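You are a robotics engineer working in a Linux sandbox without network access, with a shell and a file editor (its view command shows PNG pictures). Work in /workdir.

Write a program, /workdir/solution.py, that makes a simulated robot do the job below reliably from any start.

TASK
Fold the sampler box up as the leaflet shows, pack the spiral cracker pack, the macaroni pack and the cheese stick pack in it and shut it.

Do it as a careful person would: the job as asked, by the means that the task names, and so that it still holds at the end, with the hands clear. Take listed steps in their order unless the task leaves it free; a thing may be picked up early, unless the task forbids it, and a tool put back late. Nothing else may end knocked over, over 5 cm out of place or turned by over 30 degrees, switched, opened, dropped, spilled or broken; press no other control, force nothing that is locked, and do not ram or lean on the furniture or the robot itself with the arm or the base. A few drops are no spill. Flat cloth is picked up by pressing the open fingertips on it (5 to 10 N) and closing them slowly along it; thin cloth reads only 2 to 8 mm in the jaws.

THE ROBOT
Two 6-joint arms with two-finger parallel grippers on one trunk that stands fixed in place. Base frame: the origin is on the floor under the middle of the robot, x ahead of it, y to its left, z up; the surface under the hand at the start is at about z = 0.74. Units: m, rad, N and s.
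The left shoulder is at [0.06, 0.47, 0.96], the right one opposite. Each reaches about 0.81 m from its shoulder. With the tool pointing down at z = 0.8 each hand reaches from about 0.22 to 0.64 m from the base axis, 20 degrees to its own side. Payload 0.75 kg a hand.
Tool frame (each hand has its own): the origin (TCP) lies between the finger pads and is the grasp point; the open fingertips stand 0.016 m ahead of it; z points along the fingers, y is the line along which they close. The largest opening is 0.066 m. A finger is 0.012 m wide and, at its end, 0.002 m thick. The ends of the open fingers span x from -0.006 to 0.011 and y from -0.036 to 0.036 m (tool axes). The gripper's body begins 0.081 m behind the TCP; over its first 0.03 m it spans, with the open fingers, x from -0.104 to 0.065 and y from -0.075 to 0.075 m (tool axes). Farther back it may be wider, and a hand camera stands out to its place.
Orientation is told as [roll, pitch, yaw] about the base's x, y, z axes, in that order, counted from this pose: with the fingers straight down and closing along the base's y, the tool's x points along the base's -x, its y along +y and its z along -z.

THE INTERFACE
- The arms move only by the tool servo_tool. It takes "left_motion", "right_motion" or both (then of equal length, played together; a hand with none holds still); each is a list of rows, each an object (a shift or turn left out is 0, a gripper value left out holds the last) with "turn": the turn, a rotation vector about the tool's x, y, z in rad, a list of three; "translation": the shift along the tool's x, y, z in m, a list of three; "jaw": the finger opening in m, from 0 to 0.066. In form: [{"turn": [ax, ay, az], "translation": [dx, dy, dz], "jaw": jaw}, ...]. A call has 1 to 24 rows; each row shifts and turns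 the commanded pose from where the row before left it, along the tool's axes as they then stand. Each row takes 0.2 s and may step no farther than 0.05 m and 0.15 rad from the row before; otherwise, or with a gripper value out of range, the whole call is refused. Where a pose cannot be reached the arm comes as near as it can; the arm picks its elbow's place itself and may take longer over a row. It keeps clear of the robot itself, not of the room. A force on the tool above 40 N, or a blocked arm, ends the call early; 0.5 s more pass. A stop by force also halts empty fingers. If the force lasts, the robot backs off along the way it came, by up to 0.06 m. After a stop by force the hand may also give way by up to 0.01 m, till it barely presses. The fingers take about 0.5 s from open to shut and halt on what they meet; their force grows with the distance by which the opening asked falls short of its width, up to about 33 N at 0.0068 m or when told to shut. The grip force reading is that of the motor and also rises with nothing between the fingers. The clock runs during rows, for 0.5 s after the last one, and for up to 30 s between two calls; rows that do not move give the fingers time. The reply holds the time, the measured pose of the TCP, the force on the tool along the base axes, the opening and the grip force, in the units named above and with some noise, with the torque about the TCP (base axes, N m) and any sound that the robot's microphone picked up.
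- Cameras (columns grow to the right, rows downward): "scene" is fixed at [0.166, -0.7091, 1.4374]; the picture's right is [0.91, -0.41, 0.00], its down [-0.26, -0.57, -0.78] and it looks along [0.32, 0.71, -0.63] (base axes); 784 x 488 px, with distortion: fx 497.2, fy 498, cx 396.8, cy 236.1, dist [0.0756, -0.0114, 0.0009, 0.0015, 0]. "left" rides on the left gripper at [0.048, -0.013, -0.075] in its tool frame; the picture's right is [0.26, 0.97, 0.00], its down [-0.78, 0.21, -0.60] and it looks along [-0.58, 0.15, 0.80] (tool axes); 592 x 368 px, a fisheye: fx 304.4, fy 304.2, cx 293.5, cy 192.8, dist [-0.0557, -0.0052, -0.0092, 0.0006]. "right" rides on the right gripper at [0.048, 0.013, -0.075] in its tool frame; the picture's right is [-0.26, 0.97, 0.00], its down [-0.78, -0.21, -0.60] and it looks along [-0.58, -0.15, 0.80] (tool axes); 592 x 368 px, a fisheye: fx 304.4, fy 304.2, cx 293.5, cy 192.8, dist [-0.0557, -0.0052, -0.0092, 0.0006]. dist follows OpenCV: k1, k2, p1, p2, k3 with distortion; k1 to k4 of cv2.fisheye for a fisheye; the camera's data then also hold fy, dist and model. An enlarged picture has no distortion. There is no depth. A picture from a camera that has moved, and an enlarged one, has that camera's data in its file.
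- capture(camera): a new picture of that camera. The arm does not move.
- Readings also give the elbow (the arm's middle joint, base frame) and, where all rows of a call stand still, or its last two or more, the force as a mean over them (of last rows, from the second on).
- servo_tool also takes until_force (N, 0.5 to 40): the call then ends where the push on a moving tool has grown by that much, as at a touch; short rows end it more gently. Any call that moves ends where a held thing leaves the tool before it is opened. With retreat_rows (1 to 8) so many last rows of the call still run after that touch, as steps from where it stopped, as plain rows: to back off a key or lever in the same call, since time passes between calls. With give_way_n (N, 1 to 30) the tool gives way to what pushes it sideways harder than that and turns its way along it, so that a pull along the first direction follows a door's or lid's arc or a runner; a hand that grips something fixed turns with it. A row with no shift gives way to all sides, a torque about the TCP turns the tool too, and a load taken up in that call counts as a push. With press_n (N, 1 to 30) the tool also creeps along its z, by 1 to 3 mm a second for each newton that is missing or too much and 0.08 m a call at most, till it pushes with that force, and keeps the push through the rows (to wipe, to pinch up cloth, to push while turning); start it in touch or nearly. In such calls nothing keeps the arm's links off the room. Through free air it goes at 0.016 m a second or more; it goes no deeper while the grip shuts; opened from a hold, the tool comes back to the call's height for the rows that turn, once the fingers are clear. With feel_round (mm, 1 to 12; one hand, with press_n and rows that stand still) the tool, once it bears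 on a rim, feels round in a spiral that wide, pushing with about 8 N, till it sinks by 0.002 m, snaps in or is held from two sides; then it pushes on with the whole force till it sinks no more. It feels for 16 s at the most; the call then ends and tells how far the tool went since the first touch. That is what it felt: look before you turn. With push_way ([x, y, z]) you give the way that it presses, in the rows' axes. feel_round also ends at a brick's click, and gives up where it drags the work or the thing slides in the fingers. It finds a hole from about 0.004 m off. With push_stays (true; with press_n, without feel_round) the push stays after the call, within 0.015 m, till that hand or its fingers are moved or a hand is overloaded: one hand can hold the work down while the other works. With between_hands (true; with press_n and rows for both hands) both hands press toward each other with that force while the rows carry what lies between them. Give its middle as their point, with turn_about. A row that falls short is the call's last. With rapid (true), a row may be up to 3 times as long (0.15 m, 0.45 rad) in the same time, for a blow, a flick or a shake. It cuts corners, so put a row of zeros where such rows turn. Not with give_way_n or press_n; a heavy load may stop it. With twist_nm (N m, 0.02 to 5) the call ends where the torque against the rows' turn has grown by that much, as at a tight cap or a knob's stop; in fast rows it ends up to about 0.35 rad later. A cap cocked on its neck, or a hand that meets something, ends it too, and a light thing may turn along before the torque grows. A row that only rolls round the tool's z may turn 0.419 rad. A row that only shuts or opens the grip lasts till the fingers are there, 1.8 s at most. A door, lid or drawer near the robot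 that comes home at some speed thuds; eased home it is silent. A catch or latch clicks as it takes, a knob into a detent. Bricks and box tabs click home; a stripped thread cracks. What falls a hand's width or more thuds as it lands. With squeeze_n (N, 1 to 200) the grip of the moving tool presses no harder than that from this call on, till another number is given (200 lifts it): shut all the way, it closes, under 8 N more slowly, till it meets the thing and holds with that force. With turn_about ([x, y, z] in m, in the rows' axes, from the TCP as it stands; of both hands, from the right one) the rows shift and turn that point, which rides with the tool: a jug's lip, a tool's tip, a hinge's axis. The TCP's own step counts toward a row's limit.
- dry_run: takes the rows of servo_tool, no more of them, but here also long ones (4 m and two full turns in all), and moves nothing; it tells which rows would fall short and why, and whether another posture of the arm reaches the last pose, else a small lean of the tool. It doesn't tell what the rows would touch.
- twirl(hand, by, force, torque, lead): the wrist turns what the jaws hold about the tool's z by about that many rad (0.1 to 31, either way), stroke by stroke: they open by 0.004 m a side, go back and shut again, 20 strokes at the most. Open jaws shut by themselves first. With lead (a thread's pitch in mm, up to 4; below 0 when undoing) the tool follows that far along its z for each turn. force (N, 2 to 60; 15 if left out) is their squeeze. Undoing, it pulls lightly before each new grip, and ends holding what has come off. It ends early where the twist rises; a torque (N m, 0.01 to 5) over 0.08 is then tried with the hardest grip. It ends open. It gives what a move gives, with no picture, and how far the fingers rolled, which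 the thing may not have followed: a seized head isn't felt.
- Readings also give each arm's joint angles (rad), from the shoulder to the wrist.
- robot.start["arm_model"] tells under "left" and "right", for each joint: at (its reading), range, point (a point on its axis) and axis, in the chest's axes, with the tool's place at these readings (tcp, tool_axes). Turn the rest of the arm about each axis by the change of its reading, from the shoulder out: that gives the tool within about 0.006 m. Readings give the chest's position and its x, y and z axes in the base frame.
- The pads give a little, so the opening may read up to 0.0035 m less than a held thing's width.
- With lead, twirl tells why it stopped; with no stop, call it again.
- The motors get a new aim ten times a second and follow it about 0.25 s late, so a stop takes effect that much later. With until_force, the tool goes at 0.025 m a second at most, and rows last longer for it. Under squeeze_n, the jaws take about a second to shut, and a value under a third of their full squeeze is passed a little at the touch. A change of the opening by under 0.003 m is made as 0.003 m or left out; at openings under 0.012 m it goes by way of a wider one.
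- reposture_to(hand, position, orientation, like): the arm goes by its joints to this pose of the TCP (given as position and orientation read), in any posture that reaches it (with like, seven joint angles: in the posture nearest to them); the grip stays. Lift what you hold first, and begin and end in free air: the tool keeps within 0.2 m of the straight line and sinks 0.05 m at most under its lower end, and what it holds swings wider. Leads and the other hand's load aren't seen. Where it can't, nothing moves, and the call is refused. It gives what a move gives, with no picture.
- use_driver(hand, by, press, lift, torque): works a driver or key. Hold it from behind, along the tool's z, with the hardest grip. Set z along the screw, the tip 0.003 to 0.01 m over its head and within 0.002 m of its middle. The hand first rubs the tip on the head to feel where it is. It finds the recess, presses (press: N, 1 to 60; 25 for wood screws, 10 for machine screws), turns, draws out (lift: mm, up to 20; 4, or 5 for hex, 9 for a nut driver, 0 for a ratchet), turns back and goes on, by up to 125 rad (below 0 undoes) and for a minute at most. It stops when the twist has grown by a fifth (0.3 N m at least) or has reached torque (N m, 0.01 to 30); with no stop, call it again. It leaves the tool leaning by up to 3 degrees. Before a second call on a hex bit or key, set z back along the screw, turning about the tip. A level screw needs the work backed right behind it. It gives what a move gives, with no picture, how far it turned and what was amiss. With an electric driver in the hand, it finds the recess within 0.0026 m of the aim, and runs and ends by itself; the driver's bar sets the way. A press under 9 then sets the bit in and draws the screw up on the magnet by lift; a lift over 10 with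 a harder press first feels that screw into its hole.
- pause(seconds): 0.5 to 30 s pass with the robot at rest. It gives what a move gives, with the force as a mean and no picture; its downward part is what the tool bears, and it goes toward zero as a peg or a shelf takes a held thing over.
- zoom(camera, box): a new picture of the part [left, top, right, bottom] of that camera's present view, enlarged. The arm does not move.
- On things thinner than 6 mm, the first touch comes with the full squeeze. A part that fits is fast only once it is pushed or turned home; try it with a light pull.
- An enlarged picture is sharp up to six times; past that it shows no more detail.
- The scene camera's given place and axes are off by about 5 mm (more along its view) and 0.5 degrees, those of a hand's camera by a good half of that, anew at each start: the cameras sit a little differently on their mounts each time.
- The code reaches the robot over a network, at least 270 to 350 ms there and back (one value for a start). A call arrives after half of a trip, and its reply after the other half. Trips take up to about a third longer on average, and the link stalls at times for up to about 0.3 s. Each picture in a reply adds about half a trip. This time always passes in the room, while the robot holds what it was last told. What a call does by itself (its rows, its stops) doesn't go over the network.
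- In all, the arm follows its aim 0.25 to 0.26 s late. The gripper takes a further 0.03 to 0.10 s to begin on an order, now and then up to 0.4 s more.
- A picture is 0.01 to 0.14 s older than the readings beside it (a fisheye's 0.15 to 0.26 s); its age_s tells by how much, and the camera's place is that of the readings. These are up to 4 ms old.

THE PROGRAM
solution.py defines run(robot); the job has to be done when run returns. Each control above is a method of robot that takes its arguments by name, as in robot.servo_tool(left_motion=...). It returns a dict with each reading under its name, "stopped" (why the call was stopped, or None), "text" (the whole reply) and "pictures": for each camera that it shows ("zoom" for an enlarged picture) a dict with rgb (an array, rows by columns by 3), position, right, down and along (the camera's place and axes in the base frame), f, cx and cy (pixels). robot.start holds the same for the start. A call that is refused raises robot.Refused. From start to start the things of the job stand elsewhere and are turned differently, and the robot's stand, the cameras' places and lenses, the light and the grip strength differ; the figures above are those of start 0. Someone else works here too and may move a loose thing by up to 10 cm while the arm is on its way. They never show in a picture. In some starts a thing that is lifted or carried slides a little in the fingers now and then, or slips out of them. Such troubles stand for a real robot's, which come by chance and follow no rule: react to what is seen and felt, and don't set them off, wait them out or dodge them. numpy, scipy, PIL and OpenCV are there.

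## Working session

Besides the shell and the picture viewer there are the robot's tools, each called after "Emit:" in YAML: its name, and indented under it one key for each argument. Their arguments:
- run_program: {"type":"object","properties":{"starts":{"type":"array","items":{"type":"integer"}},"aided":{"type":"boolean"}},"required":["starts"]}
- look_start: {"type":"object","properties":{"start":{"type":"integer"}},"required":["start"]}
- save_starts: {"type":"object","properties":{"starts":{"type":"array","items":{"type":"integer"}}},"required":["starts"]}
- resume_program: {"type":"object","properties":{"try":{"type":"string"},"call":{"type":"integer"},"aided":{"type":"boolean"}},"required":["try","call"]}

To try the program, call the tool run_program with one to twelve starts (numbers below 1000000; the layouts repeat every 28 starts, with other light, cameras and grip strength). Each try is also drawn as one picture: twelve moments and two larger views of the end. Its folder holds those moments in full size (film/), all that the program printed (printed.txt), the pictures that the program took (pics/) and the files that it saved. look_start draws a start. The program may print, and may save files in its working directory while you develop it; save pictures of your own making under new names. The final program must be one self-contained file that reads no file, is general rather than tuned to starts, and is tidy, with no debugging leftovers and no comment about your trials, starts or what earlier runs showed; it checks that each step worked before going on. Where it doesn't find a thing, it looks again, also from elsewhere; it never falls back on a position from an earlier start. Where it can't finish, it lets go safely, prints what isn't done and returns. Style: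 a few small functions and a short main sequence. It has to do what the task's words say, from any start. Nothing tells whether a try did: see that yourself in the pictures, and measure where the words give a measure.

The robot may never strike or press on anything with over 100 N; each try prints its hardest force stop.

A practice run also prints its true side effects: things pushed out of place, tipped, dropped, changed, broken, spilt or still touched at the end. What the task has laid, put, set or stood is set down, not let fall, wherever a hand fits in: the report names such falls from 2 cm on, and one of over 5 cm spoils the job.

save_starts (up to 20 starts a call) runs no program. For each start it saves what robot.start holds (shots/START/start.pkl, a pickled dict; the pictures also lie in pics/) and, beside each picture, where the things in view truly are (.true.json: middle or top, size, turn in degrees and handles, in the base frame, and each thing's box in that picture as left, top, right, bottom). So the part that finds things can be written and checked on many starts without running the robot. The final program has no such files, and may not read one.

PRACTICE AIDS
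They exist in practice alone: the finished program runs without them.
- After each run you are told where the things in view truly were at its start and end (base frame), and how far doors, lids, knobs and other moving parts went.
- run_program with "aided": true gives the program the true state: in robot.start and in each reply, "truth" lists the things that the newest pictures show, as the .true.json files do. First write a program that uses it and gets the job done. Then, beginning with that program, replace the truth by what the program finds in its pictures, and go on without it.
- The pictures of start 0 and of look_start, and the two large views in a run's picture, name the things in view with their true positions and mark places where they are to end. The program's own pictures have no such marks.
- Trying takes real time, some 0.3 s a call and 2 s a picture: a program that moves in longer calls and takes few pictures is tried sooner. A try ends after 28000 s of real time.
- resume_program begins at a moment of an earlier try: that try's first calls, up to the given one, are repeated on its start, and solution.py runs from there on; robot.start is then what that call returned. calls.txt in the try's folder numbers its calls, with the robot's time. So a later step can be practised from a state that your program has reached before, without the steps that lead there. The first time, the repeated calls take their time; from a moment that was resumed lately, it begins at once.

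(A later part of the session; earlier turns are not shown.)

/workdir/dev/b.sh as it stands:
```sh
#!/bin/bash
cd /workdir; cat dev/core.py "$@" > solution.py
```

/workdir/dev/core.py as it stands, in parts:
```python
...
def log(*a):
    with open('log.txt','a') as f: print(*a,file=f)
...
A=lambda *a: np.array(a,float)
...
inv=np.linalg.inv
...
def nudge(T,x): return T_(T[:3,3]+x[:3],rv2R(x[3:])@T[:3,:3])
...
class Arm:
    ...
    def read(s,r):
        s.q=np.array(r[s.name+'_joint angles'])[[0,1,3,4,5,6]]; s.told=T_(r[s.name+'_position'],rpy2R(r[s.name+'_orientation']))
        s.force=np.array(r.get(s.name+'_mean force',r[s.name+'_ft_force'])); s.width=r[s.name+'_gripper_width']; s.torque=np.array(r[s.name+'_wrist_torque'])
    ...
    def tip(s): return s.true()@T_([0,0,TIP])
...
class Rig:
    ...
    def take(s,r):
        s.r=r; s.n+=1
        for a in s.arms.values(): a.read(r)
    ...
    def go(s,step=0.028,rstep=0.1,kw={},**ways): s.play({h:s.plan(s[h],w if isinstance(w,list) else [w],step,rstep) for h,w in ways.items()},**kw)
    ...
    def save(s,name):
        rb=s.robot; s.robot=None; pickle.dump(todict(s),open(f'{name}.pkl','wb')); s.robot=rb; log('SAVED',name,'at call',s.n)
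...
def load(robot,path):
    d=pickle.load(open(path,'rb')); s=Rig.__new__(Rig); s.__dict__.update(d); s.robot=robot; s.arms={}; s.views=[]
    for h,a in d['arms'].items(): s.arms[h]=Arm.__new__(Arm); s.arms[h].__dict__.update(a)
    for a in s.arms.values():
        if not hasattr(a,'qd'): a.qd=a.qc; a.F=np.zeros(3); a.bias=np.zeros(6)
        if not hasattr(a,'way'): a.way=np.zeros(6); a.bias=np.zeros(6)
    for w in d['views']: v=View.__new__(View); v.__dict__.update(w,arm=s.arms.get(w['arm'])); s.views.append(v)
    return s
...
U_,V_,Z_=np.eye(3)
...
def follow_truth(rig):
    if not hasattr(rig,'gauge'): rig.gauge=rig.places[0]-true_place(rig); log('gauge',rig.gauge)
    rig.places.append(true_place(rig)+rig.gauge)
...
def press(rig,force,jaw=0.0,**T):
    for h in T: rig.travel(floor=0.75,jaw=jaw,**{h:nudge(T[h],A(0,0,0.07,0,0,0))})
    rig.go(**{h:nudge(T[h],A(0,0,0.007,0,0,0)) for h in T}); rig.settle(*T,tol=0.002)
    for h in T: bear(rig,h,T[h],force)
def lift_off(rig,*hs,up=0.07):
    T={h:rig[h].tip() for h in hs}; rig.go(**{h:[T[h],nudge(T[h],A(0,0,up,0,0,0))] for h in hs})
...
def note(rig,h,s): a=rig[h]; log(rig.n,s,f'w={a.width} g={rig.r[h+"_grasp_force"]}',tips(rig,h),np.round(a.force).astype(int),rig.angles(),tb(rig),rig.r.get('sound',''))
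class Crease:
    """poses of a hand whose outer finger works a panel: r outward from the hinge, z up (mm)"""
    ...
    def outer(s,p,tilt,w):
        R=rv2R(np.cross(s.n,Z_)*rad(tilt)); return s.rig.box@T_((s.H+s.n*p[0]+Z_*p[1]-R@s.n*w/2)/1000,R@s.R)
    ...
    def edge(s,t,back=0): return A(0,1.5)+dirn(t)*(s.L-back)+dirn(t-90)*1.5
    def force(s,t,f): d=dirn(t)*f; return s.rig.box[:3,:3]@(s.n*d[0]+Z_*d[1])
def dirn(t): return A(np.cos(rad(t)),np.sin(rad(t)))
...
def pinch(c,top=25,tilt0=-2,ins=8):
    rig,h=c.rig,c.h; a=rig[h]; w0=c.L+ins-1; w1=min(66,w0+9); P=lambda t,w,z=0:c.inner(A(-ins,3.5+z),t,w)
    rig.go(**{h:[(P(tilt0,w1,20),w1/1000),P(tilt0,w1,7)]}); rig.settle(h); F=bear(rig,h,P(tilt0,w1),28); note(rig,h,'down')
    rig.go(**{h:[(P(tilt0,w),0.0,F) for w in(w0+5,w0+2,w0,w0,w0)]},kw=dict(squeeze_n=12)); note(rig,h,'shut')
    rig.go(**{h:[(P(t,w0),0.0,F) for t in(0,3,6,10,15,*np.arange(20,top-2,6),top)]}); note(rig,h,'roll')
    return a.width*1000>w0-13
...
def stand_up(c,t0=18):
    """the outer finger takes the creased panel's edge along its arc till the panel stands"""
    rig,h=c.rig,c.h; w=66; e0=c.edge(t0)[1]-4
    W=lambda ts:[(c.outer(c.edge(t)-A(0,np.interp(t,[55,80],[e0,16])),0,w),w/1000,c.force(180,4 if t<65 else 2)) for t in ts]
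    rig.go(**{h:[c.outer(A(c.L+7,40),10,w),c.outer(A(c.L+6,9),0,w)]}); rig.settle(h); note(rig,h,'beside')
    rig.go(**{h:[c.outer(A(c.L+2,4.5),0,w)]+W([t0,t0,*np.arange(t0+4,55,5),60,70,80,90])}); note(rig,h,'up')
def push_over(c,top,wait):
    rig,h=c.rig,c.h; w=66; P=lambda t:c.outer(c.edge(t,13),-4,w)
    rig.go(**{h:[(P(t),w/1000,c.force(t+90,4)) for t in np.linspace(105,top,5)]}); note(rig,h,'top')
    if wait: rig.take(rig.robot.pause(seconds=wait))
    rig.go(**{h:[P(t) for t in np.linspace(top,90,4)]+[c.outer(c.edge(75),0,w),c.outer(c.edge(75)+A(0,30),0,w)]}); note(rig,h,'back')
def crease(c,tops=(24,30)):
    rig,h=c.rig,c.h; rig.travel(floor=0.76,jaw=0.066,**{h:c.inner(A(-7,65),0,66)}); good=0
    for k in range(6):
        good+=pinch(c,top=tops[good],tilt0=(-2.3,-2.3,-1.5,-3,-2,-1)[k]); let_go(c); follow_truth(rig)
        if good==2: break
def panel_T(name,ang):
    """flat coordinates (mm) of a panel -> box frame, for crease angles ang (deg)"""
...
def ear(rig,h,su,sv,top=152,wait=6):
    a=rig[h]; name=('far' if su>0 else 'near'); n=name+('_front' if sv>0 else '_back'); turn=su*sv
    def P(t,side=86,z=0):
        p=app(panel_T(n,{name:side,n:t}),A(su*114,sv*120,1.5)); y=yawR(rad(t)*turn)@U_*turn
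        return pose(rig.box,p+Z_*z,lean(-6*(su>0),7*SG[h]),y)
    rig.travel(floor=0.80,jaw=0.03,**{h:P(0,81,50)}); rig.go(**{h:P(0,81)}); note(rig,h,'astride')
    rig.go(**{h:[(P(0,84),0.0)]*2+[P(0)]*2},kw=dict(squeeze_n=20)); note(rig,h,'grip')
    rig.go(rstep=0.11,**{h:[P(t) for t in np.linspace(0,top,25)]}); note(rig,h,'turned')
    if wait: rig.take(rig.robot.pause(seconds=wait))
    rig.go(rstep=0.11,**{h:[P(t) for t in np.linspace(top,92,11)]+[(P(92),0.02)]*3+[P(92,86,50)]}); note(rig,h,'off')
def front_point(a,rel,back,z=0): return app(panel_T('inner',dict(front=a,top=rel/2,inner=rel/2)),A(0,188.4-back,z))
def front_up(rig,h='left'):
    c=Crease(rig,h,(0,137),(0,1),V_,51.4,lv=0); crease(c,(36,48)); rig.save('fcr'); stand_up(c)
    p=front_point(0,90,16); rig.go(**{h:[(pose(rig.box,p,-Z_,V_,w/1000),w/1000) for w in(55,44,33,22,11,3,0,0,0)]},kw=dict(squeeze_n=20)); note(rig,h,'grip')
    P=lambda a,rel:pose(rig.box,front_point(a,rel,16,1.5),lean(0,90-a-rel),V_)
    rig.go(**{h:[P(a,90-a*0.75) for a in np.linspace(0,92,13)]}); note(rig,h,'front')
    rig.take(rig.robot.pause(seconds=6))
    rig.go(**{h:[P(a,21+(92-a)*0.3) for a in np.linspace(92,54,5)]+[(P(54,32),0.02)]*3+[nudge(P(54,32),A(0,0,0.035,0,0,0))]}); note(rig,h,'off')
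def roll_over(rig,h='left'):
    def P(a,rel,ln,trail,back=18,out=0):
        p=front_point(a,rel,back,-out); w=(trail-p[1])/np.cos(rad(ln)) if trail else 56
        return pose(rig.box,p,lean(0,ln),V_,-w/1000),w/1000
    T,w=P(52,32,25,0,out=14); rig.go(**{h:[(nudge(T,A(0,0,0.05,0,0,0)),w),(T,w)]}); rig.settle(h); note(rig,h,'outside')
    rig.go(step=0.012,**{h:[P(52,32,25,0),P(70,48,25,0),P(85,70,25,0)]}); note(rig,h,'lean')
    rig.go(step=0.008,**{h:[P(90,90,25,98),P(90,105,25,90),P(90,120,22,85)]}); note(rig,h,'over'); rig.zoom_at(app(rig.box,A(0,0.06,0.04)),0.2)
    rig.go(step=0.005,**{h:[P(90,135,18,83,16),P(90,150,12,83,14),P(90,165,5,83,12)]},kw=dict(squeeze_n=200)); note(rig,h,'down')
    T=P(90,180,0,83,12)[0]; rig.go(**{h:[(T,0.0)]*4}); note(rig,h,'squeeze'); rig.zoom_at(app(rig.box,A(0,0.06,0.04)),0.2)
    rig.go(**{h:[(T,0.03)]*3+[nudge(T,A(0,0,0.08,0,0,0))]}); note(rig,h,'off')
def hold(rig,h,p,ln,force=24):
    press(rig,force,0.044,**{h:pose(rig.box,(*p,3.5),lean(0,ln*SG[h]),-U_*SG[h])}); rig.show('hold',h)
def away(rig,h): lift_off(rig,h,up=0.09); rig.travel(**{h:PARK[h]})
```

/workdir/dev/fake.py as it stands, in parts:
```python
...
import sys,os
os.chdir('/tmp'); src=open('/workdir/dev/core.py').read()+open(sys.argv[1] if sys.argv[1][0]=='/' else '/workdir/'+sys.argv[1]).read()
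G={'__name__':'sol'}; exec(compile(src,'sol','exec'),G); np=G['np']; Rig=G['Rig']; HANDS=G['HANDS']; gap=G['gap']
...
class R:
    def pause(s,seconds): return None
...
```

```bash
cd /workdir
cat > dev/l.sh <<'E'
#!/bin/bash
d=$(ls -dt /workdir/runs/* | head -1); echo $d $(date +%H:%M); cat $d/log.txt | sed -e 's/F.backear/Fb/;s/N.backear/Nb/;s/F.frontear/Ff/;s/N.frontear/Nf/;s/F.side/F/;s/N.side/N/;s/F.lidwing/Fw/;s/N.lidwing/Nw/;s/walltop/top/;s/lidflap/flap/;s/  */ /g;s/\[ /[/g' | grep -E "${3:-.}" | cut -c1-${1:-220} | tail -${2:-80}
E
python3 - <<'E'
s=open('dev/core.py').read()
s=s.replace("c.force(t+90,4)) for t in np.linspace(105,top,5)]","c.force(t+90,4 if t<130 else 7)) for t in np.linspace(105,top,6)]")
s=s.replace("def P(t,side=86,z=0):","def P(t,side=88,z=0):").replace("jaw=0.03,**{h:P(0,81,50)}); rig.go(**{h:P(0,81)})","jaw=0.04,**{h:P(-5,88,50)}); rig.go(**{h:P(-5)})").replace("[(P(0,84),0.0)]*2+[P(0)]*2","[(P(-5),0.0)]*3+[P(0)]").replace("P(92,86,50)","P(92,88,50)")
s=s.replace("def hold(rig,h,p,ln,force=24):\n    press(rig,force,0.044,","def hold(rig,h,p,ln,force=24,jaw=0.044):\n    press(rig,force,jaw,")
open('dev/core.py','w').write(s)
E
cat > dev/e2.py <<'E'
def run(robot):
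    rig=load(robot,'/workdir/runs/018_start13/s1.pkl'); h='left'
    lift_off(rig,'right'); follow_truth(rig); hold(rig,'right',(0,-50),20,jaw=0.038)
    for sg in(1,-1):
        c=Crease(rig,h,(86.5*sg,45),(sg,0),-U_,51.5); crease(c); stand_up(c); push_over(c,160,7); follow_truth(rig)
    rig.save('sides')
    lift_off(rig,'right'); follow_truth(rig); hold(rig,'right',(0,-150),15)
    for su in(1,-1): ear(rig,h,su,1); follow_truth(rig)
    away(rig,'right'); hold(rig,'left',(0,150),15)
    for su in(1,-1): ear(rig,'right',su,-1); follow_truth(rig)
    rig.save('ears4')
E
python3 dev/fake.py dev/e2.py; dev/b.sh dev/e2.py
```

```text
-- sides 258
hold r[0.78 0.69 1.61 0.24 0.66 2.17] hands=0.009
-- ears4 365
```

Emit:
resume_program:
  try: "runs/018_start13"
  call: 54
  aided: true

```text
start 13: the program ran to its end; ended at 364 s after 98 calls; force stops 1, the hardest at 44 N; side effects: sampler inner is still touched; picture: runs/036_start13/film.png
truly, at the start (base frame, m): sampler box middle [0.411, 0.001, 0.741], turned -179.0 degrees; spiral cracker pack middle [0.624, 0.186, 0.754], turned 34.0 degrees; sampler box inside top [0.411, -0.001, 0.743], turned -179.0 degrees; macaroni pack middle [0.476, 0.299, 0.754], turned 73.0 degrees; cheese stick pack middle [0.37, -0.385, 0.754], turned -119.0 degrees; sampler box right back ear middle [0.301, -0.107, 0.741], turned to 0.0 degrees (shut 90.0, open 0.0); sampler box back wall middle [0.413, -0.106, 0.741], turned to -0.0 degrees (shut 90.0, open 0.0); sampler box right side middle [0.299, -0.001, 0.741], turned to 0.0 degrees (shut 90.0, open 0.0); sampler box right lid wing middle [0.312, -0.213, 0.741], turned to 0.0 degrees (shut 90.0, open 0.0); sampler box lid middle [0.414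, -0.208, 0.741], turned to 0.0 degrees (shut 90.0, open 0.0); sampler box right front ear middle [0.298, 0.107, 0.741], turned to -0.0 degrees (shut 90.0, open 0.0); sampler box inner wall middle [0.409, 0.166, 0.741], turned to -0.0 degrees (shut 90.0, open 0.0); sampler box wall top middle [0.409, 0.137, 0.741], turned to -0.0 degrees (shut 90.0, open 0.0); sampler box front wall middle [0.41, 0.108, 0.741], turned to -0.0 degrees (shut 90.0, open 0.0); sampler box left back ear middle [0.525, -0.104, 0.741], turned to 0.0 degrees (shut 90.0, open 0.0); sampler box leaflet middle [0.641, -0.124, 0.89], turned -90.0 degrees
truly, at the end (base frame, m): sampler box middle [0.41, 0.018, 0.742], turned 179.0 degrees; spiral cracker pack middle [0.624, 0.186, 0.754], turned 34.0 degrees; sampler box inside top [0.41, 0.016, 0.743], turned 179.0 degrees; macaroni pack middle [0.476, 0.299, 0.754], turned 73.0 degrees; cheese stick pack middle [0.37, -0.385, 0.754], turned -119.0 degrees; sampler box inner wall middle [0.413, 0.182, 0.741], turned to 1.0 degrees (shut 90.0, open 0.0); sampler box wall top middle [0.413, 0.154, 0.741], turned to 0.2 degrees (shut 90.0, open 0.0); sampler box front wall middle [0.412, 0.125, 0.742], turned to -1.5 degrees (shut 90.0, open 0.0); sampler box right back ear middle [0.301, -0.08, 0.765], turned to -41.3 degrees (shut 90.0, open 0.0); sampler box left front ear middle [0.471, 0.095, 0.77], turned to 89.8 degrees (shut 90.0, open 0.0); sampler box back wall middle [0.409, -0.089, 0.742], turned to 0.4 degrees (shut 90.0, open 0.0); sampler box right side middle [0.321, 0.019, 0.768], turned to 84.4 degrees (shut 90.0, open 0.0); sampler box right front ear middle [0.311, 0.124, 0.767], turned to -24.3 degrees (shut 90.0, open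 0.0); sampler box left back ear middle [0.469, -0.062, 0.769], turned to 89.5 degrees (shut 90.0, open 0.0); sampler box lid middle [0.407, -0.191, 0.742], turned to -0.0 degrees (shut 90.0, open 0.0); sampler box right lid wing middle [0.305, -0.193, 0.742], turned to 0.3 degrees (shut 90.0, open 0.0)
truly, parts that move: sampler box right back ear turns from 90 (shut) to 0 (open) degrees: 0 at the start, -74.2 to 0.2 on the way, -41.3 at the end; sampler box back wall turns from 90 (shut) to 0 (open) degrees: -0 at the start, -4.9 to 1.7 on the way, 0.4 at the end; sampler box right side turns from 90 (shut) to 0 (open) degrees: 0 at the start, 0 to 159.6 on the way, 84.4 at the end; sampler box right lid wing turns from 90 (shut) to 0 (open) degrees: 0 at the start, 0 to 0.3 on the way, 0.3 at the end; sampler box lid turns from 90 (shut) to 0 (open) degrees: 0 at the start, -0.5 to 3.8 on the way, -0 at the end; sampler box right front ear turns from 90 (shut) to 0 (open) degrees: -0 at the start, -74.2 to -0 on the way, -24.3 at the end; sampler box inner wall turns from 90 (shut) to 0 (open) degrees: -0 at the start, -0 to 3.2 on the way, 1 at the end; sampler box wall top turns from 90 (shut) to 0 (open) degrees: -0 at the start, -0.2 to 2.1 on the way, 0.2 at the end
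```

```bash
cd /workdir; dev/l.sh 200 60 " (top|back|up|roll|open|turned|off|grip) |SAVED|TEXT|UNR"
```

```text
/workdir/runs/036_start13 18:24
70 roll w=0.0512 g=7.6 [129.8 46.6 25.1] [83. 46.1 4.2] [10 -7 14] F=28 ([0.399, 0.05], 180.0) 
71 open w=0.066 g=0.0 [141.6 47.2 53.7] [81.3 46.4 26.7] [1 -2 -4] F=8 ([0.399, 0.05], 180.0) 
78 roll w=0.0517 g=6.3 [124.8 44.5 29.8] [79.8 44.2 4.2] [12 -10 16] F=44 ([0.398, 0.05], 180.0) 
79 open w=0.0655 g=0.0 [133.5 47.5 56.1] [76.4 47.1 23.9] [1 -2 -4] F=17 ([0.398, 0.051], -180.0) 
84 up w=0.066 g=1.5 [91.9 48. 37.9] [25.9 47.3 37.5] [11 -5 -1] F=82 ([0.397, 0.051], -180.0) 
85 top w=0.0658 g=1.1 [61.1 47.7 22.9] [-4.6 46.7 26.1] [7 -2 15] Fb=-10 Ff=-10 F=140 ([0.397, 0.051], -180.0) 
87 back w=0.0655 g=0.0 [100.8 47. 77.6] [35.3 47. 77.5] [0 1 -3] Fb=-11 Ff=-11 F=86 ([0.397, 0.051], -180.0) 
95 roll w=0.0554 g=9.5 [-80.9 48.4 3.6] [-131.4 48.8 26.3] [-5 9 29] Fb=-11 F=86 N=31 ([0.397, 0.05], -180.0) 
96 open w=0.0645 g=0.1 [-82.4 49.2 22.5] [-141.1 49.4 49.1] [4 -3 -3] Fb=-11 F=86 N=10 ([0.397, 0.05], -180.0) 
101 roll w=0.0525 g=6.6 [-81.4 44.8 3.8] [-126.7 45.1 30.3] [-4 5 28] Fb=-11 F=86 N=47 ([0.397, 0.05], -180.0) 
102 open w=0.066 g=0.1 [-80.9 44.5 20. ] [-137.9 44.5 53.4] [5 -4 -3] Fb=-11 F=86 N=19 ([0.397, 0.05], -180.0) 
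107 up w=0.066 g=0.2 [-27.5 42. 36.9] [-93.5 42.7 37.3] [-8 5 2] Fb=-11 Ff=-11 F=86 N=84 ([0.397, 0.05], -180.0) 
108 top w=0.066 g=0.2 [7.2 42. 27.3] [-58.7 42.9 23.5] [-14 12 27] Fb=-11 Ff=-11 F=86 Nb=-19 Nf=-19 N=145 ([0.397, 0.05], -180.0) 
110 back w=0.066 g=0.1 [-33.3 46.3 78.6] [-99.3 46.3 78.7] [0 0 -4] Fb=-11 Ff=-11 F=86 Nb=-41 Nf=-41 N=94 ([0.398, 0.05], -180.0) 
SAVED sides at call 110
119 grip w=0.0021 g=20.4 [83.3 119.5 26.2] [85.4 119.5 26.4] [4 -3 -1] back=-2 Fb=-11 F=94 lid=1 Nb=-41 ([0.398, 0.05], -180.0) 
121 turned w=0.0026 g=19.5 [64.1 37.8 26.4] [61.8 39. 26. ] [-5 3 0] back=-5 front=1 Fb=-11 Ff=152 F=94 lid=4 Nb=-41 ([0.398, 0.05], -180.0) 
123 off w=0.02 g=0.1 [45.3 66.7 78. ] [44.9 86.5 75.6] [-1 0 -3] back=-1 Fb=-11 Ff=90 F=86 lid=1 Nb=-41 ([0.398, 0.05], -180.0) 
TEXT ['stopped in row 2 (left hand): the force on the tool passed its limit at 44 N (the readings are from after the stop); the commanded pose is now the measured one']
126 grip w=0.0122 g=4.7 [-79.8 107. 46. ] [-92. 107.2 45.7] [-11 7 31] back=-2 Fb=-11 lid=2 Nb=-41 Nf=-39 N=83 ([0.416, 0.033], 177.0) 
128 turned w=0.0 g=25.9 [-64.5 44.2 26.3] [-64.5 44.2 26.3] [0 0 0] Fb=-11 Ff=90 Nb=-41 Nf=-24 N=82 ([0.412, 0.018], 179.0) 
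130 off w=0.02 g=0.1 [-45.9 67.3 77.2] [-45.2 87.1 74.9] [-1 0 -2] Fb=-11 Ff=90 Nb=-41 Nf=-24 N=82 ([0.411, 0.018], 179.0) 
141 grip w=0.0023 g=19.9 [86.9 -119.1 23.6] [84.6 -119.1 23.4] [7 7 -2] Ff=90 F=92 Nf=-24 ([0.411, 0.018], 179.0) 
143 turned w=0.0026 g=18.7 [62.3 -39.7 24.6] [64.5 -38.5 25. ] [-4 -2 1] back=2 front=-7 inner=3 Fb=151 Ff=90 F=92 Nb=-40 Nf=-24 N=85 top=2 ([0.41, 0.018], 179.0) 
145 off w=0.02 g=0.0 [44.6 -87.4 71.9] [45. -67.6 74.2] [0 0 -3] front=-2 inner=1 Fb=90 Ff=90 F=86 Nb=-40 Nf=-24 N=85 ([0.41, 0.018], 179.0) 
148 grip w=0.0 g=19.3 [-87. -119.8 28.1] [-87. -119.8 28.1] [-3 -3 1] front=-2 inner=1 Fb=90 Ff=90 Nb=-41 Nf=-24 N=84 ([0.41, 0.018], 179.0) 
150 turned w=0.0 g=19.3 [-64.7 -42.4 27.8] [-64.7 -42.4 27.8] [-2 -3 2] front=-2 inner=1 Fb=90 Ff=90 F=86 Nb=-41 Nf=-24 N=84 ([0.41, 0.018], 179.0) 
152 off w=0.02 g=0.0 [-45.2 -87.6 74.3] [-46. -67.8 76.6] [0 0 -3] front=-2 inner=1 Fb=90 Ff=90 Nb=-41 Nf=-24 N=84 ([0.41, 0.018], 179.0) 
SAVED ears4 at call 152
```

```bash
cd /workdir
python3 - <<'E'
s=open('dev/core.py').read()
i=s.index("def push_over"); j=s.index("def crease(")
s=s[:i]+'''def push_over(c,top,wait):
    rig,h=c.rig,c.h; a=rig[h]; w=66; P=lambda t:c.outer(c.edge(t,13),-4,w)
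    rig.go(**{h:[(P(t),w/1000,c.force(t+90,4)) for t in np.linspace(105,top,6)]})
    for k in range(8):
        note(rig,h,f'top {c.angle():.0f}')
        if c.angle()>top-2: break
        rig.go(**{h:(P(top),w/1000,c.force(top+90,6+2*k))})
    rig.go(**{h:(a.tip(),w/1000,c.force(top+90,5))})
    rig.take(rig.robot.pause(seconds=wait)); note(rig,h,f'top {c.angle():.0f}')
    rig.go(**{h:[P(t) for t in np.linspace(top,95,4)]+[c.outer(c.edge(80),0,w),c.outer(c.edge(80)+A(0,30),0,w)]}); note(rig,h,'back')
'''+s[j:]
s=s.replace("    def force(s,t,f):","""    def angle(s):
        a=s.rig[s.h]; T=inv(s.rig.box)@a.tip(); p=(T[:3,3]+T[:3,1]*np.sign(T[:3,1]@s.n)*a.width/2)*1000-s.H
        return np.degrees(np.arctan2(p[2]-1.5,p@s.n))+1.5
    def force(s,t,f):""")
s=s.replace("def P(t,side=88,z=0):","def P(t,side=90,z=0):").replace("jaw=0.04,**{h:P(-5,88,50)}); rig.go(**{h:P(-5)})","jaw=0.05,**{h:P(-20,90,50)}); rig.go(**{h:P(-20)})").replace("[(P(-5),0.0)]*3+[P(0)]","[(P(-20),0.0)]*4").replace("P(92,88,50)","P(92,90,50)").replace("np.linspace(0,top,25)","np.linspace(-20,top,29)")
open('dev/core.py','w').write(s)
E
sed -i 's/push_over(c,160,7)/push_over(c,150,6)/; s/hold(rig,.right.,(0,-50),20,jaw=0.038)/hold(rig,"right",(0,-50),20,jaw=0.04)/' dev/e2.py
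python3 dev/fake.py dev/e2.py; dev/b.sh dev/e2.py
```

```text
-- sides 260
hold r[0.78 0.69 1.61 0.24 0.66 2.17] hands=0.008
-- ears4 358
```

```bash
cd /workdir; cat >> dev/e2.py <<'E'
    away(rig,'right'); away(rig,h); follow_truth(rig); hold(rig,'right',(0,-112),25)
    front_up(rig); follow_truth(rig); rig.save('fup'); roll_over(rig); rig.save('front')
E
python3 - <<'E'
s=open('/workdir/dev/core.py').read()
s=s.replace("""    rig.go(**{h:[(T,0.03)]*3+[nudge(T,A(0,0,0.08,0,0,0))]}); note(rig,h,'off')""","""    rig.go(**{h:[(T,0.0,8),(T,0.0,16)]}); note(rig,h,'press'); T=rig[h].tip()
    rig.go(**{h:[(T,0.0)]+[(T,0.03)]*3+[nudge(T,A(0,0,0.08,0,0,0))]}); note(rig,h,'off')""")
open('/workdir/dev/core.py','w').write(s)
E
python3 dev/fake.py dev/e2.py; dev/b.sh dev/e2.py
```

```text
-- sides 260
hold r[0.78 0.69 1.61 0.24 0.66 2.17] hands=0.008
-- ears4 358
hold r[0.78 0.73 1.6  0.52 0.56 1.94] lim=0.087
-- fcr 448
-- fup 464
-- front 478
```

Emit:
resume_program:
  try: "runs/018_start13"
  call: 54
  aided: true

```text
start 13: the program ran to its end; ended at 474 s after 155 calls; force stops 0; side effects: sampler back is still touched; picture: runs/037_start13/film.png
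truly, at the start (base frame, m): sampler box middle [0.411, 0.001, 0.741], turned -179.0 degrees; spiral cracker pack middle [0.624, 0.186, 0.754], turned 34.0 degrees; sampler box inside top [0.411, -0.001, 0.743], turned -179.0 degrees; macaroni pack middle [0.476, 0.299, 0.754], turned 73.0 degrees; cheese stick pack middle [0.37, -0.385, 0.754], turned -119.0 degrees; sampler box right back ear middle [0.301, -0.107, 0.741], turned to 0.0 degrees (shut 90.0, open 0.0); sampler box back wall middle [0.413, -0.106, 0.741], turned to -0.0 degrees (shut 90.0, open 0.0); sampler box right side middle [0.299, -0.001, 0.741], turned to 0.0 degrees (shut 90.0, open 0.0); sampler box right lid wing middle [0.312, -0.213, 0.741], turned to 0.0 degrees (shut 90.0, open 0.0); sampler box lid middle [0.414, -0.208, 0.741], turned to 0.0 degrees (shut 90.0, open 0.0); sampler box right front ear middle [0.298, 0.107, 0.741], turned to -0.0 degrees (shut 90.0, open 0.0); sampler box inner wall middle [0.409, 0.166, 0.741], turned to -0.0 degrees (shut 90.0, open 0.0); sampler box wall top middle [0.409, 0.137, 0.741], turned to -0.0 degrees (shut 90.0, open 0.0); sampler box front wall middle [0.41, 0.108, 0.741], turned to -0.0 degrees (shut 90.0, open 0.0); sampler box left back ear middle [0.525, -0.104, 0.741], turned to 0.0 degrees (shut 90.0, open 0.0); sampler box leaflet middle [0.641, -0.124, 0.89], turned -90.0 degrees
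truly, at the end (base frame, m): sampler box middle [0.395, 0.05, 0.741], turned 180.0 degrees; spiral cracker pack middle [0.624, 0.186, 0.754], turned 34.0 degrees; sampler box inside top [0.395, 0.048, 0.743], turned 180.0 degrees; macaroni pack middle [0.476, 0.299, 0.754], turned 73.0 degrees; cheese stick pack middle [0.37, -0.385, 0.754], turned -119.0 degrees; sampler box back wall middle [0.394, -0.058, 0.741], turned to -0.0 degrees (shut 90.0, open 0.0); sampler box inner wall middle [0.395, 0.142, 0.801], turned to 69.6 degrees (shut 90.0, open 0.0); sampler box left back ear middle [0.454, -0.029, 0.769], turned to 89.9 degrees (shut 90.0, open 0.0); sampler box right back ear middle [0.335, -0.028, 0.768], turned to 89.6 degrees (shut 90.0, open 0.0); sampler box wall top middle [0.396, 0.163, 0.785], turned to 29.3 degrees (shut 90.0, open 0.0); sampler box lid middle [0.393, -0.16, 0.742], turned to 0.4 degrees (shut 90.0, open 0.0); sampler box front wall middle [0.396, 0.147, 0.762], turned to 52.1 degrees (shut 90.0, open 0.0); sampler box left front ear middle [0.454, 0.128, 0.769], turned to 88.6 degrees (shut 90.0, open 0.0); sampler box right front ear middle [0.337, 0.129, 0.768], turned to 89.6 degrees (shut 90.0, open 0.0); sampler box left lid wing middle [0.494, -0.164, 0.742], turned to 0.3 degrees (shut 90.0, open 0.0); sampler box right lid wing middle [0.291, -0.162, 0.742], turned to 0.2 degrees (shut 90.0, open 0.0)
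truly, parts that move: sampler box right back ear turns from 90 (shut) to 0 (open) degrees: 0 at the start, -49.4 to 152.2 on the way, 89.6 at the end; sampler box back wall turns from 90 (shut) to 0 (open) degrees: -0 at the start, -5.8 to 2.1 on the way, -0 at the end; sampler box right side turns from 90 (shut) to 0 (open) degrees: 0 at the start, 0 to 151.2 on the way, 88.7 at the end; sampler box right lid wing turns from 90 (shut) to 0 (open) degrees: 0 at the start, 0 to 0.3 on the way, 0.2 at the end; sampler box lid turns from 90 (shut) to 0 (open) degrees: 0 at the start, -0.3 to 4.5 on the way, 0.4 at the end; sampler box right front ear turns from 90 (shut) to 0 (open) degrees: -0 at the start, -49.4 to 152.9 on the way, 89.6 at the end; sampler box inner wall turns from 90 (shut) to 0 (open) degrees: -0 at the start, -0 to 124 on the way, 69.6 at the end; sampler box wall top turns from 90 (shut) to 0 (open) degrees: -0 at the start, -0.3 to 58.9 on the way, 29.3 at the end
```

```bash
cd /workdir; dev/l.sh 200 60 " (top|back|up|turned|off|grip|front|outside|lean|over|squeeze|press) |SAVED|TEXT|UNR"
```

```text
/workdir/runs/037_start13 18:31
90 up w=0.066 g=0.0 [90.4 46.1 37.5] [24.4 45.5 37.3] [10 -6 -3] F=86 ([0.397, 0.051], -180.0) 
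91 top 137 w=0.066 g=0.1 [60. 46.6 27.8] [-5.9 45.5 31.4] [8 -4 5] Fb=-2 Ff=-2 F=136 ([0.397, 0.051], -180.0) 
92 top 138 w=0.066 g=0.0 [58.8 45.5 27.6] [-7.1 44.3 31.3] [6 -3 10] Fb=-6 Ff=-6 F=138 ([0.397, 0.051], -180.0) 
93 top 143 w=0.066 g=0.2 [57.1 46. 24.8] [-8.8 45. 28.8] [4 -1 12] Fb=-13 Ff=-13 F=142 ([0.397, 0.051], -180.0) 
94 top 143 w=0.066 g=0.0 [57. 45.4 24.8] [-8.9 44.8 28.6] [4 2 14] Fb=-21 Ff=-21 F=145 ([0.397, 0.051], -180.0) 
95 top 147 w=0.066 g=0.1 [55.5 45.6 22.6] [-10.4 44.9 26.8] [8 -1 16] Fb=-29 Ff=-29 F=148 ([0.397, 0.051], -180.0) 
96 top 150 w=0.066 g=0.2 [54.7 46.3 20.9] [-11.2 45.7 25.3] [8 -1 16] Fb=-38 Ff=-38 F=150 ([0.397, 0.051], -180.0) 
98 top 144 w=0.066 g=0.2 [56.5 45.8 24.2] [-9.4 44.7 27.8] [3 -1 2] Fb=-29 Ff=-29 F=144 ([0.397, 0.051], -180.0) 
99 back w=0.066 g=0.1 [96.4 45.7 81.8] [30.4 45.6 81.5] [0 1 -3] Fb=-24 Ff=-24 F=86 ([0.397, 0.051], -180.0) 
120 up w=0.066 g=0.1 [-28.4 41.2 38. ] [-94.4 41.9 38.4] [-8 5 2] Fb=-24 Ff=-24 F=85 N=83 ([0.397, 0.05], -180.0) 
121 top 139 w=0.066 g=0.2 [5.6 41.4 29.9] [-60.3 42.3 25.9] [-10 9 15] Fb=-24 Ff=-24 F=85 Nb=-8 Nf=-8 N=140 ([0.398, 0.05], -180.0) 
122 top 142 w=0.066 g=0.0 [7. 41.8 28.3] [-58.8 42.6 24.2] [-7 4 13] Fb=-24 Ff=-24 F=85 Nb=-18 Nf=-18 N=143 ([0.398, 0.05], -180.0) 
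123 top 143 w=0.066 g=0.2 [7.2 41.6 27.5] [-58.6 42.5 23.3] [-6 1 14] Fb=-24 Ff=-24 F=85 Nb=-23 Nf=-23 N=145 ([0.398, 0.05], -180.0) 
124 top 146 w=0.066 g=0.0 [8. 41.6 26.3] [-57.8 42.1 22. ] [-5 -1 15] Fb=-24 Ff=-24 F=85 Nb=-28 Nf=-28 N=147 ([0.398, 0.05], -180.0) 
125 top 147 w=0.066 g=0.0 [8.9 42.2 26.4] [-56.9 42.5 22. ] [-5 -2 16] Fb=-24 Ff=-24 F=85 Nb=-32 Nf=-32 N=148 ([0.398, 0.05], -180.0) 
126 top 150 w=0.066 g=0.1 [9.3 42.3 24. ] [-56.6 42.8 19.7] [-3 -4 16] Fb=-24 Ff=-24 F=85 Nb=-43 Nf=-43 N=151 ([0.398, 0.05], -180.0) 
128 top 146 w=0.066 g=0.2 [8.4 40.9 26.3] [-57.4 41.5 22.1] [0 -1 4] Fb=-24 Ff=-24 F=85 Nb=-42 Nf=-42 N=149 ([0.398, 0.05], -180.0) 
129 back w=0.066 g=0.0 [-32.2 45.6 81.2] [-98.2 45.8 81.4] [0 0 -4] Fb=-24 F=85 Nb=-23 Nf=-23 N=88 ([0.398, 0.05], -180.0) 
SAVED sides at call 129
138 grip w=0.0021 g=20.7 [95.3 115.6 27.5] [97.3 114.9 27.8] [-1 0 3] back=-5 front=1 Fb=-24 Ff=-20 F=95 lid=4 Nb=-23 ([0.398, 0.05], -180.0) 
140 turned w=0.0026 g=18.3 [63.5 41.8 26.8] [61.2 43. 26.4] [-7 7 0] back=-5 front=1 Fb=-24 Ff=151 F=94 lid=4 Nb=-23 ([0.397, 0.05], -180.0) 
142 off w=0.02 g=0.0 [42.4 66.1 77.5] [41.9 86. 74.9] [0 0 -3] back=-1 Fb=-24 Ff=90 F=86 lid=1 Nb=-23 ([0.397, 0.051], -180.0) 
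145 grip w=0.0021 g=20.1 [-101.7 118.3 29.2] [-103.6 117.6 29.3] [0 1 2] back=-3 Fb=-24 lid=2 Nb=-23 Nf=-20 N=90 ([0.397, 0.051], -180.0) 
147 turned w=0.0023 g=17.1 [-68.8 37.4 31. ] [-66.8 38.5 30.9] [1 -2 1] back=-3 Fb=-24 Ff=90 lid=2 Nb=-23 Nf=152 N=90 ([0.397, 0.051], -180.0) 
149 off w=0.02 g=0.1 [-46.4 66.1 80.8] [-45.7 86. 78.3] [0 0 -3] back=-1 Fb=-24 Ff=90 lid=1 Nb=-23 Nf=90 N=88 ([0.397, 0.051], -180.0) 
158 grip w=0.0026 g=20.2 [97. -112.4 27.7] [94.6 -113.3 27.4] [-1 0 2] front=-2 inner=1 Fb=-20 Ff=90 F=92 Nf=90 ([0.396, 0.05], 180.0) 
160 turned w=0.0029 g=18.0 [63.8 -46. 26.4] [66.3 -44.7 26.8] [-11 -13 3] front=-3 inner=1 Fb=153 Ff=90 F=92 Nb=-23 Nf=90 N=88 top=1 ([0.395, 0.05], 180.0) 
162 off w=0.02 g=0.3 [41.6 -86. 72.4] [41.9 -66.1 74.7] [0 1 -3] front=-2 inner=1 Fb=90 Ff=90 F=86 Nb=-23 Nf=90 N=88 ([0.395, 0.051], 180.0) 
165 grip w=0.0021 g=20.6 [-103.9 -121.5 24.7] [-101.9 -122.2 24.6] [0 0 3] back=1 front=-4 inner=2 Fb=90 Ff=90 Nb=-19 Nf=90 N=90 top=1 ([0.395, 0.051], 180.0) 
167 turned w=0.0034 g=18.5 [-66.7 -35.6 30.2] [-69.7 -34. 30.4] [2 7 0] back=2 front=-9 inner=4 Fb=90 Ff=90 F=86 Nb=152 Nf=90 N=84 top=2 ([0.395, 0.051], 180.0) 
169 off w=0.02 g=0.1 [-44.9 -89.3 73.1] [-45.5 -69.4 75.4] [0 1 -4] front=-1 Fb=90 Ff=90 F=86 Nb=90 Nf=90 N=88 ([0.394, 0.05], 180.0) 
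SAVED ears4 at call 169
SAVED fcr at call 192
195 up w=0.066 g=0.0 [3.4 77.3 37.9] [3. 143.3 38. ] [-6 9 2] front=8 inner=63 Fb=90 Ff=90 Nb=90 Nf=90 top=12 ([0.394, 0.05], 180.0) 
196 grip w=0.0021 g=32.6 [2.8 138.7 40.6] [2.8 140.8 40.5] [5 -3 -2] front=8 inner=66 Fb=90 Ff=90 Nb=90 Nf=90 top=12 ([0.394, 0.05], 180.0) 
197 front w=0.0021 g=19.7 [1.9 67.8 88.4] [1.9 69.7 89.2] [-9 10 1] back=2 front=89 inner=24 Fb=90 Ff=90 F=85 Nb=90 Nf=90 N=88 top=1 ([0.394, 0.05], 180.0) 
199 off w=0.02 g=0.1 [-0.1 106.7 116.7] [-0.1 126.7 115.3] [-1 0 -3] front=50 inner=31 Fb=90 Ff=90 Nb=90 Nf=90 ([0.395, 0.05], 180.0) 
SAVED fup at call 199
201 outside w=0.0562 g=0.1 [-0.8 134.2 76.5] [-0.8 185.1 52.7] [-5 2 2] front=50 inner=31 Fb=90 Ff=90 Nb=90 Nf=90 ([0.395, 0.05], 180.0) 
202 lean w=0.0559 g=0.0 [2.6 58.3 72.7] [2.3 109. 49.3] [-5 6 3] front=90 inner=53 Fb=90 Ff=90 F=85 Nb=90 Nf=90 top=9 ([0.395, 0.05], 180.0) 
203 over w=0.0411 g=0.8 [4.6 47. 45.9] [4.3 85. 30.2] [-3 2 3] front=90 inner=101 Fb=90 Ff=91 F=85 Nb=90 Nf=90 N=88 top=14 ([0.395, 0.05], 180.0) 
206 squeeze w=0.0094 g=23.1 [5.2 72.1 22.1] [5.2 81.5 22.1] [-4 5 9] front=91 inner=124 Fb=90 Ff=90 F=87 Nb=90 Nf=90 N=89 top=52 ([0.395, 0.05], 179.0) 
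208 press w=0.0081 g=33.2 [5.3 73.2 21.2] [5.3 81.3 21.1] [3 -1 32] front=90 inner=120 Fb=90 Ff=90 F=88 Nb=90 Nf=90 N=89 top=59 ([0.395, 0.05], 179.0) 
209 off w=0.0299 g=0.0 [5.8 63.9 97.5] [5.5 93.8 97.6] [0 0 -2] front=52 inner=70 Fb=90 Ff=89 Nb=90 Nf=90 top=29 ([0.395, 0.05], 180.0) 
SAVED front at call 209
```

```bash
cd /workdir
python3 - <<'E'
s=open('/workdir/dev/core.py').read()
s=s.replace("rig.go(**{h:(a.tip(),w/1000,c.force(top+90,5))})","rig.go(**{h:(a.tip(),w/1000,c.force(top+90,8))})")
s=s.replace("rig.go(**{h:[(P(t,w0),0.0,F) for t in(0,3,","rig.go(**{h:[(P(t,w0-t/5),0.0,F) for t in(0,3,")
s=s.replace("def crease(c,tops=(24,30)):","def crease(c,tops=(24,30),ins=8):").replace("-2,-1)[k]); let_go","-2,-1)[k],ins=ins); let_go")
s=s.replace("c=Crease(rig,h,(0,137),(0,1),V_,51.4,lv=0); crease(c,(36,48)); rig.save('fcr'); stand_up(c)","c=Crease(rig,h,(0,132.5),(0,1),V_,55.9,lv=0); crease(c,(34,46),ins=4.5); rig.save('fcr'); stand_up(c)")
s=s.replace("dict(front=a,top=rel/2,inner=rel/2)","dict(front=a,top=min(90,rel*0.85),inner=rel-min(90,rel*0.85))")
open('/workdir/dev/core.py','w').write(s)
E
cat > dev/e2.py <<'E'
def run(robot):
    rig=load(robot,'/workdir/runs/037_start13/ears4.pkl'); h='left'
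    away(rig,'right'); away(rig,h); follow_truth(rig); hold(rig,'right',(0,-112),25)
    front_up(rig); follow_truth(rig); rig.save('fup'); roll_over(rig); rig.save('front')
E
python3 dev/fake.py dev/e2.py; dev/b.sh dev/e2.py
```

```text
-- fcr 471
-- fup 487
-- front 501
```

Emit:
resume_program:
  try: "runs/037_start13"
  call: 169
  aided: true

```text
start 13: the program ran to its end; ended at 475 s after 40 calls; force stops 0; side effects: sampler back is still touched; picture: runs/038_start13/film.png
truly, at the start (base frame, m): sampler box middle [0.411, 0.001, 0.741], turned -179.0 degrees; spiral cracker pack middle [0.624, 0.186, 0.754], turned 34.0 degrees; sampler box inside top [0.411, -0.001, 0.743], turned -179.0 degrees; macaroni pack middle [0.476, 0.299, 0.754], turned 73.0 degrees; cheese stick pack middle [0.37, -0.385, 0.754], turned -119.0 degrees; sampler box right back ear middle [0.301, -0.107, 0.741], turned to 0.0 degrees (shut 90.0, open 0.0); sampler box back wall middle [0.413, -0.106, 0.741], turned to -0.0 degrees (shut 90.0, open 0.0); sampler box right side middle [0.299, -0.001, 0.741], turned to 0.0 degrees (shut 90.0, open 0.0); sampler box right lid wing middle [0.312, -0.213, 0.741], turned to 0.0 degrees (shut 90.0, open 0.0); sampler box lid middle [0.414, -0.208, 0.741], turned to 0.0 degrees (shut 90.0, open 0.0); sampler box right front ear middle [0.298, 0.107, 0.741], turned to -0.0 degrees (shut 90.0, open 0.0); sampler box inner wall middle [0.409, 0.166, 0.741], turned to -0.0 degrees (shut 90.0, open 0.0); sampler box wall top middle [0.409, 0.137, 0.741], turned to -0.0 degrees (shut 90.0, open 0.0); sampler box front wall middle [0.41, 0.108, 0.741], turned to -0.0 degrees (shut 90.0, open 0.0); sampler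 box left back ear middle [0.525, -0.104, 0.741], turned to 0.0 degrees (shut 90.0, open 0.0); sampler box leaflet middle [0.641, -0.124, 0.89], turned -90.0 degrees
truly, at the end (base frame, m): sampler box middle [0.395, 0.058, 0.742], turned 179.0 degrees; spiral cracker pack middle [0.624, 0.186, 0.754], turned 34.0 degrees; sampler box inside top [0.395, 0.057, 0.743], turned 179.0 degrees; macaroni pack middle [0.476, 0.299, 0.754], turned 73.0 degrees; cheese stick pack middle [0.37, -0.385, 0.754], turned -119.0 degrees; sampler box back wall middle [0.394, -0.049, 0.742], turned to -0.0 degrees (shut 90.0, open 0.0); sampler box inner wall middle [0.396, 0.15, 0.8], turned to 70.3 degrees (shut 90.0, open 0.0); sampler box right back ear middle [0.335, -0.019, 0.768], turned to 89.5 degrees (shut 90.0, open 0.0); sampler box wall top middle [0.396, 0.172, 0.785], turned to 29.9 degrees (shut 90.0, open 0.0); sampler box left back ear middle [0.454, -0.02, 0.769], turned to 89.8 degrees (shut 90.0, open 0.0); sampler box lid middle [0.393, -0.151, 0.741], turned to 0.0 degrees (shut 90.0, open 0.0); sampler box front wall middle [0.396, 0.156, 0.762], turned to 52.1 degrees (shut 90.0, open 0.0); sampler box left front ear middle [0.455, 0.137, 0.769], turned to 87.9 degrees (shut 90.0, open 0.0); sampler box right front ear middle [0.338, 0.137, 0.768], turned to 89.5 degrees (shut 90.0, open 0.0); sampler box right lid wing middle [0.291, -0.153, 0.742], turned to 0.2 degrees (shut 90.0, open 0.0); sampler box left lid wing middle [0.494, -0.155, 0.742], turned to 0.3 degrees (shut 90.0, open 0.0)
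truly, parts that move: sampler box right back ear turns from 90 (shut) to 0 (open) degrees: 0 at the start, -49.4 to 152.2 on the way, 89.5 at the end; sampler box back wall turns from 90 (shut) to 0 (open) degrees: -0 at the start, -5.8 to 2.1 on the way, -0 at the end; sampler box right side turns from 90 (shut) to 0 (open) degrees: 0 at the start, 0 to 151.2 on the way, 88.7 at the end; sampler box right lid wing turns from 90 (shut) to 0 (open) degrees: 0 at the start, 0 to 0.3 on the way, 0.2 at the end; sampler box lid turns from 90 (shut) to 0 (open) degrees: 0 at the start, -0.3 to 4.5 on the way, 0 at the end; sampler box right front ear turns from 90 (shut) to 0 (open) degrees: -0 at the start, -49.4 to 152.9 on the way, 89.5 at the end; sampler box inner wall turns from 90 (shut) to 0 (open) degrees: -0 at the start, -0 to 123.1 on the way, 70.3 at the end; sampler box wall top turns from 90 (shut) to 0 (open) degrees: -0 at the start, -0.3 to 59 on the way, 29.9 at the end
```

```bash
cd /workdir; dev/l.sh 200 60 | sed -e 's/[FN][bf]=\(89\|90\|91\) //g'
```

```text
/workdir/runs/038_start13 18:38
176 hold t=402 | r [-2.3 -111.5 2.7] c[-13 -9 -23] F[-3 -4 24] | F=86 N=88 ([0.394, 0.05, 0.742], 180.0) 
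180 down w=0.0658 g=0.0 [-0.5 128.4 2.7] [-0.3 194.2 -0. ] [0 0 31] ([0.394, 0.05], 180.0) 
181 shut w=0.059 g=9.9 [-0.5 128.5 2.4] [-0.6 187.4 0.1] [-4 5 29] top=1 ([0.394, 0.05], 180.0) 
182 roll w=0.0554 g=7.4 [-0.9 128.6 3.6] [-1. 174.3 34.9] [-7 7 30] inner=30 top=15 ([0.394, 0.05], 180.0) 
183 open w=0.0645 g=0.0 [0.1 130.5 20.1] [0.6 183.5 56.8] [4 -5 -3] inner=9 top=1 ([0.394, 0.05], 180.0) 
188 down w=0.0645 g=0.1 [-2. 129.2 2.3] [-1.7 193.7 -0.4] [1 1 29] inner=9 top=1 ([0.394, 0.05], 180.0) 
189 shut w=0.0575 g=10.1 [-1.2 129.1 3.2] [-1. 186.5 1. ] [-4 5 30] inner=9 top=2 ([0.394, 0.05], 180.0) 
190 roll w=0.0481 g=8.9 [-0.5 134.6 3.4] [-0.8 167.2 38.8] [-9 9 30] inner=61 top=5 ([0.394, 0.05], 180.0) 
191 open w=0.0658 g=0.0 [-0.9 132.4 15.7] [-0.4 176.5 64.5] [5 -7 -4] inner=29 top=2 ([0.394, 0.05], 180.0) 
SAVED fcr at call 191
193 beside w=0.0658 g=0.0 [-0.8 127.8 8.6] [-0.5 193.6 8.5] [6 -4 -3] inner=29 top=2 ([0.394, 0.05], 180.0) 
194 up w=0.066 g=0.2 [2.7 73.6 42.3] [2.2 139.6 42.7] [-6 8 2] front=9 inner=67 top=13 ([0.395, 0.05], 180.0) 
195 grip w=0.0023 g=20.9 [2.6 138.2 41.6] [2.5 140.5 41.6] [5 -2 -2] front=8 inner=68 top=12 ([0.395, 0.05], 180.0) 
196 front w=0.0021 g=19.8 [1.9 68.3 88. ] [1.9 70.2 88.8] [-8 10 1] front=88 inner=25 F=86 N=88 top=2 ([0.395, 0.05], 180.0) 
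198 off w=0.02 g=0.0 [1.3 108. 116.8] [1.1 127.9 115.5] [0 0 -3] front=50 inner=31 top=1 ([0.395, 0.05], 180.0) 
SAVED fup at call 198
201 outside w=0.0562 g=0.1 [0.9 132.1 77.9] [0.7 183. 54. ] [-3 1 1] front=50 inner=31 top=1 ([0.395, 0.05], 180.0) 
202 lean w=0.0559 g=0.1 [1.6 55.1 70.8] [1.6 105.8 47.3] [-5 6 3] front=90 inner=58 F=86 N=88 top=10 ([0.395, 0.05], 180.0) 
203 over w=0.0416 g=0.9 [3.5 44.8 42. ] [3.3 83.3 26. ] [-4 4 5] front=90 inner=104 F=86 N=88 top=14 ([0.395, 0.05], 180.0) 
TEXT ['stopped in row 6 (left hand): the held thing left the tool; the commanded pose is now the measured one']
205 down w=0.02 g=2.8 [4.3 63. 24.7] [4.2 83. 22.9] [1 0 0] front=90 inner=123 F=87 N=88 top=36 ([0.395, 0.05], 180.0) 
206 squeeze w=0.0081 g=31.1 [3.8 74.6 20.6] [3.7 82.7 20.7] [-4 5 7] front=91 inner=122 F=88 N=89 top=57 ([0.395, 0.051], 180.0) 
208 press w=0.0081 g=31.1 [3.7 74.2 20.4] [3.7 82.3 20.4] [2 -1 31] front=90 inner=120 F=88 N=89 top=59 ([0.395, 0.051], 180.0) 
209 off w=0.0299 g=0.1 [3.2 66. 97.6] [2.8 95.9 97.7] [-1 0 -3] front=52 inner=71 Ff=88 top=30 ([0.395, 0.058], 179.0) 
SAVED front at call 209
```

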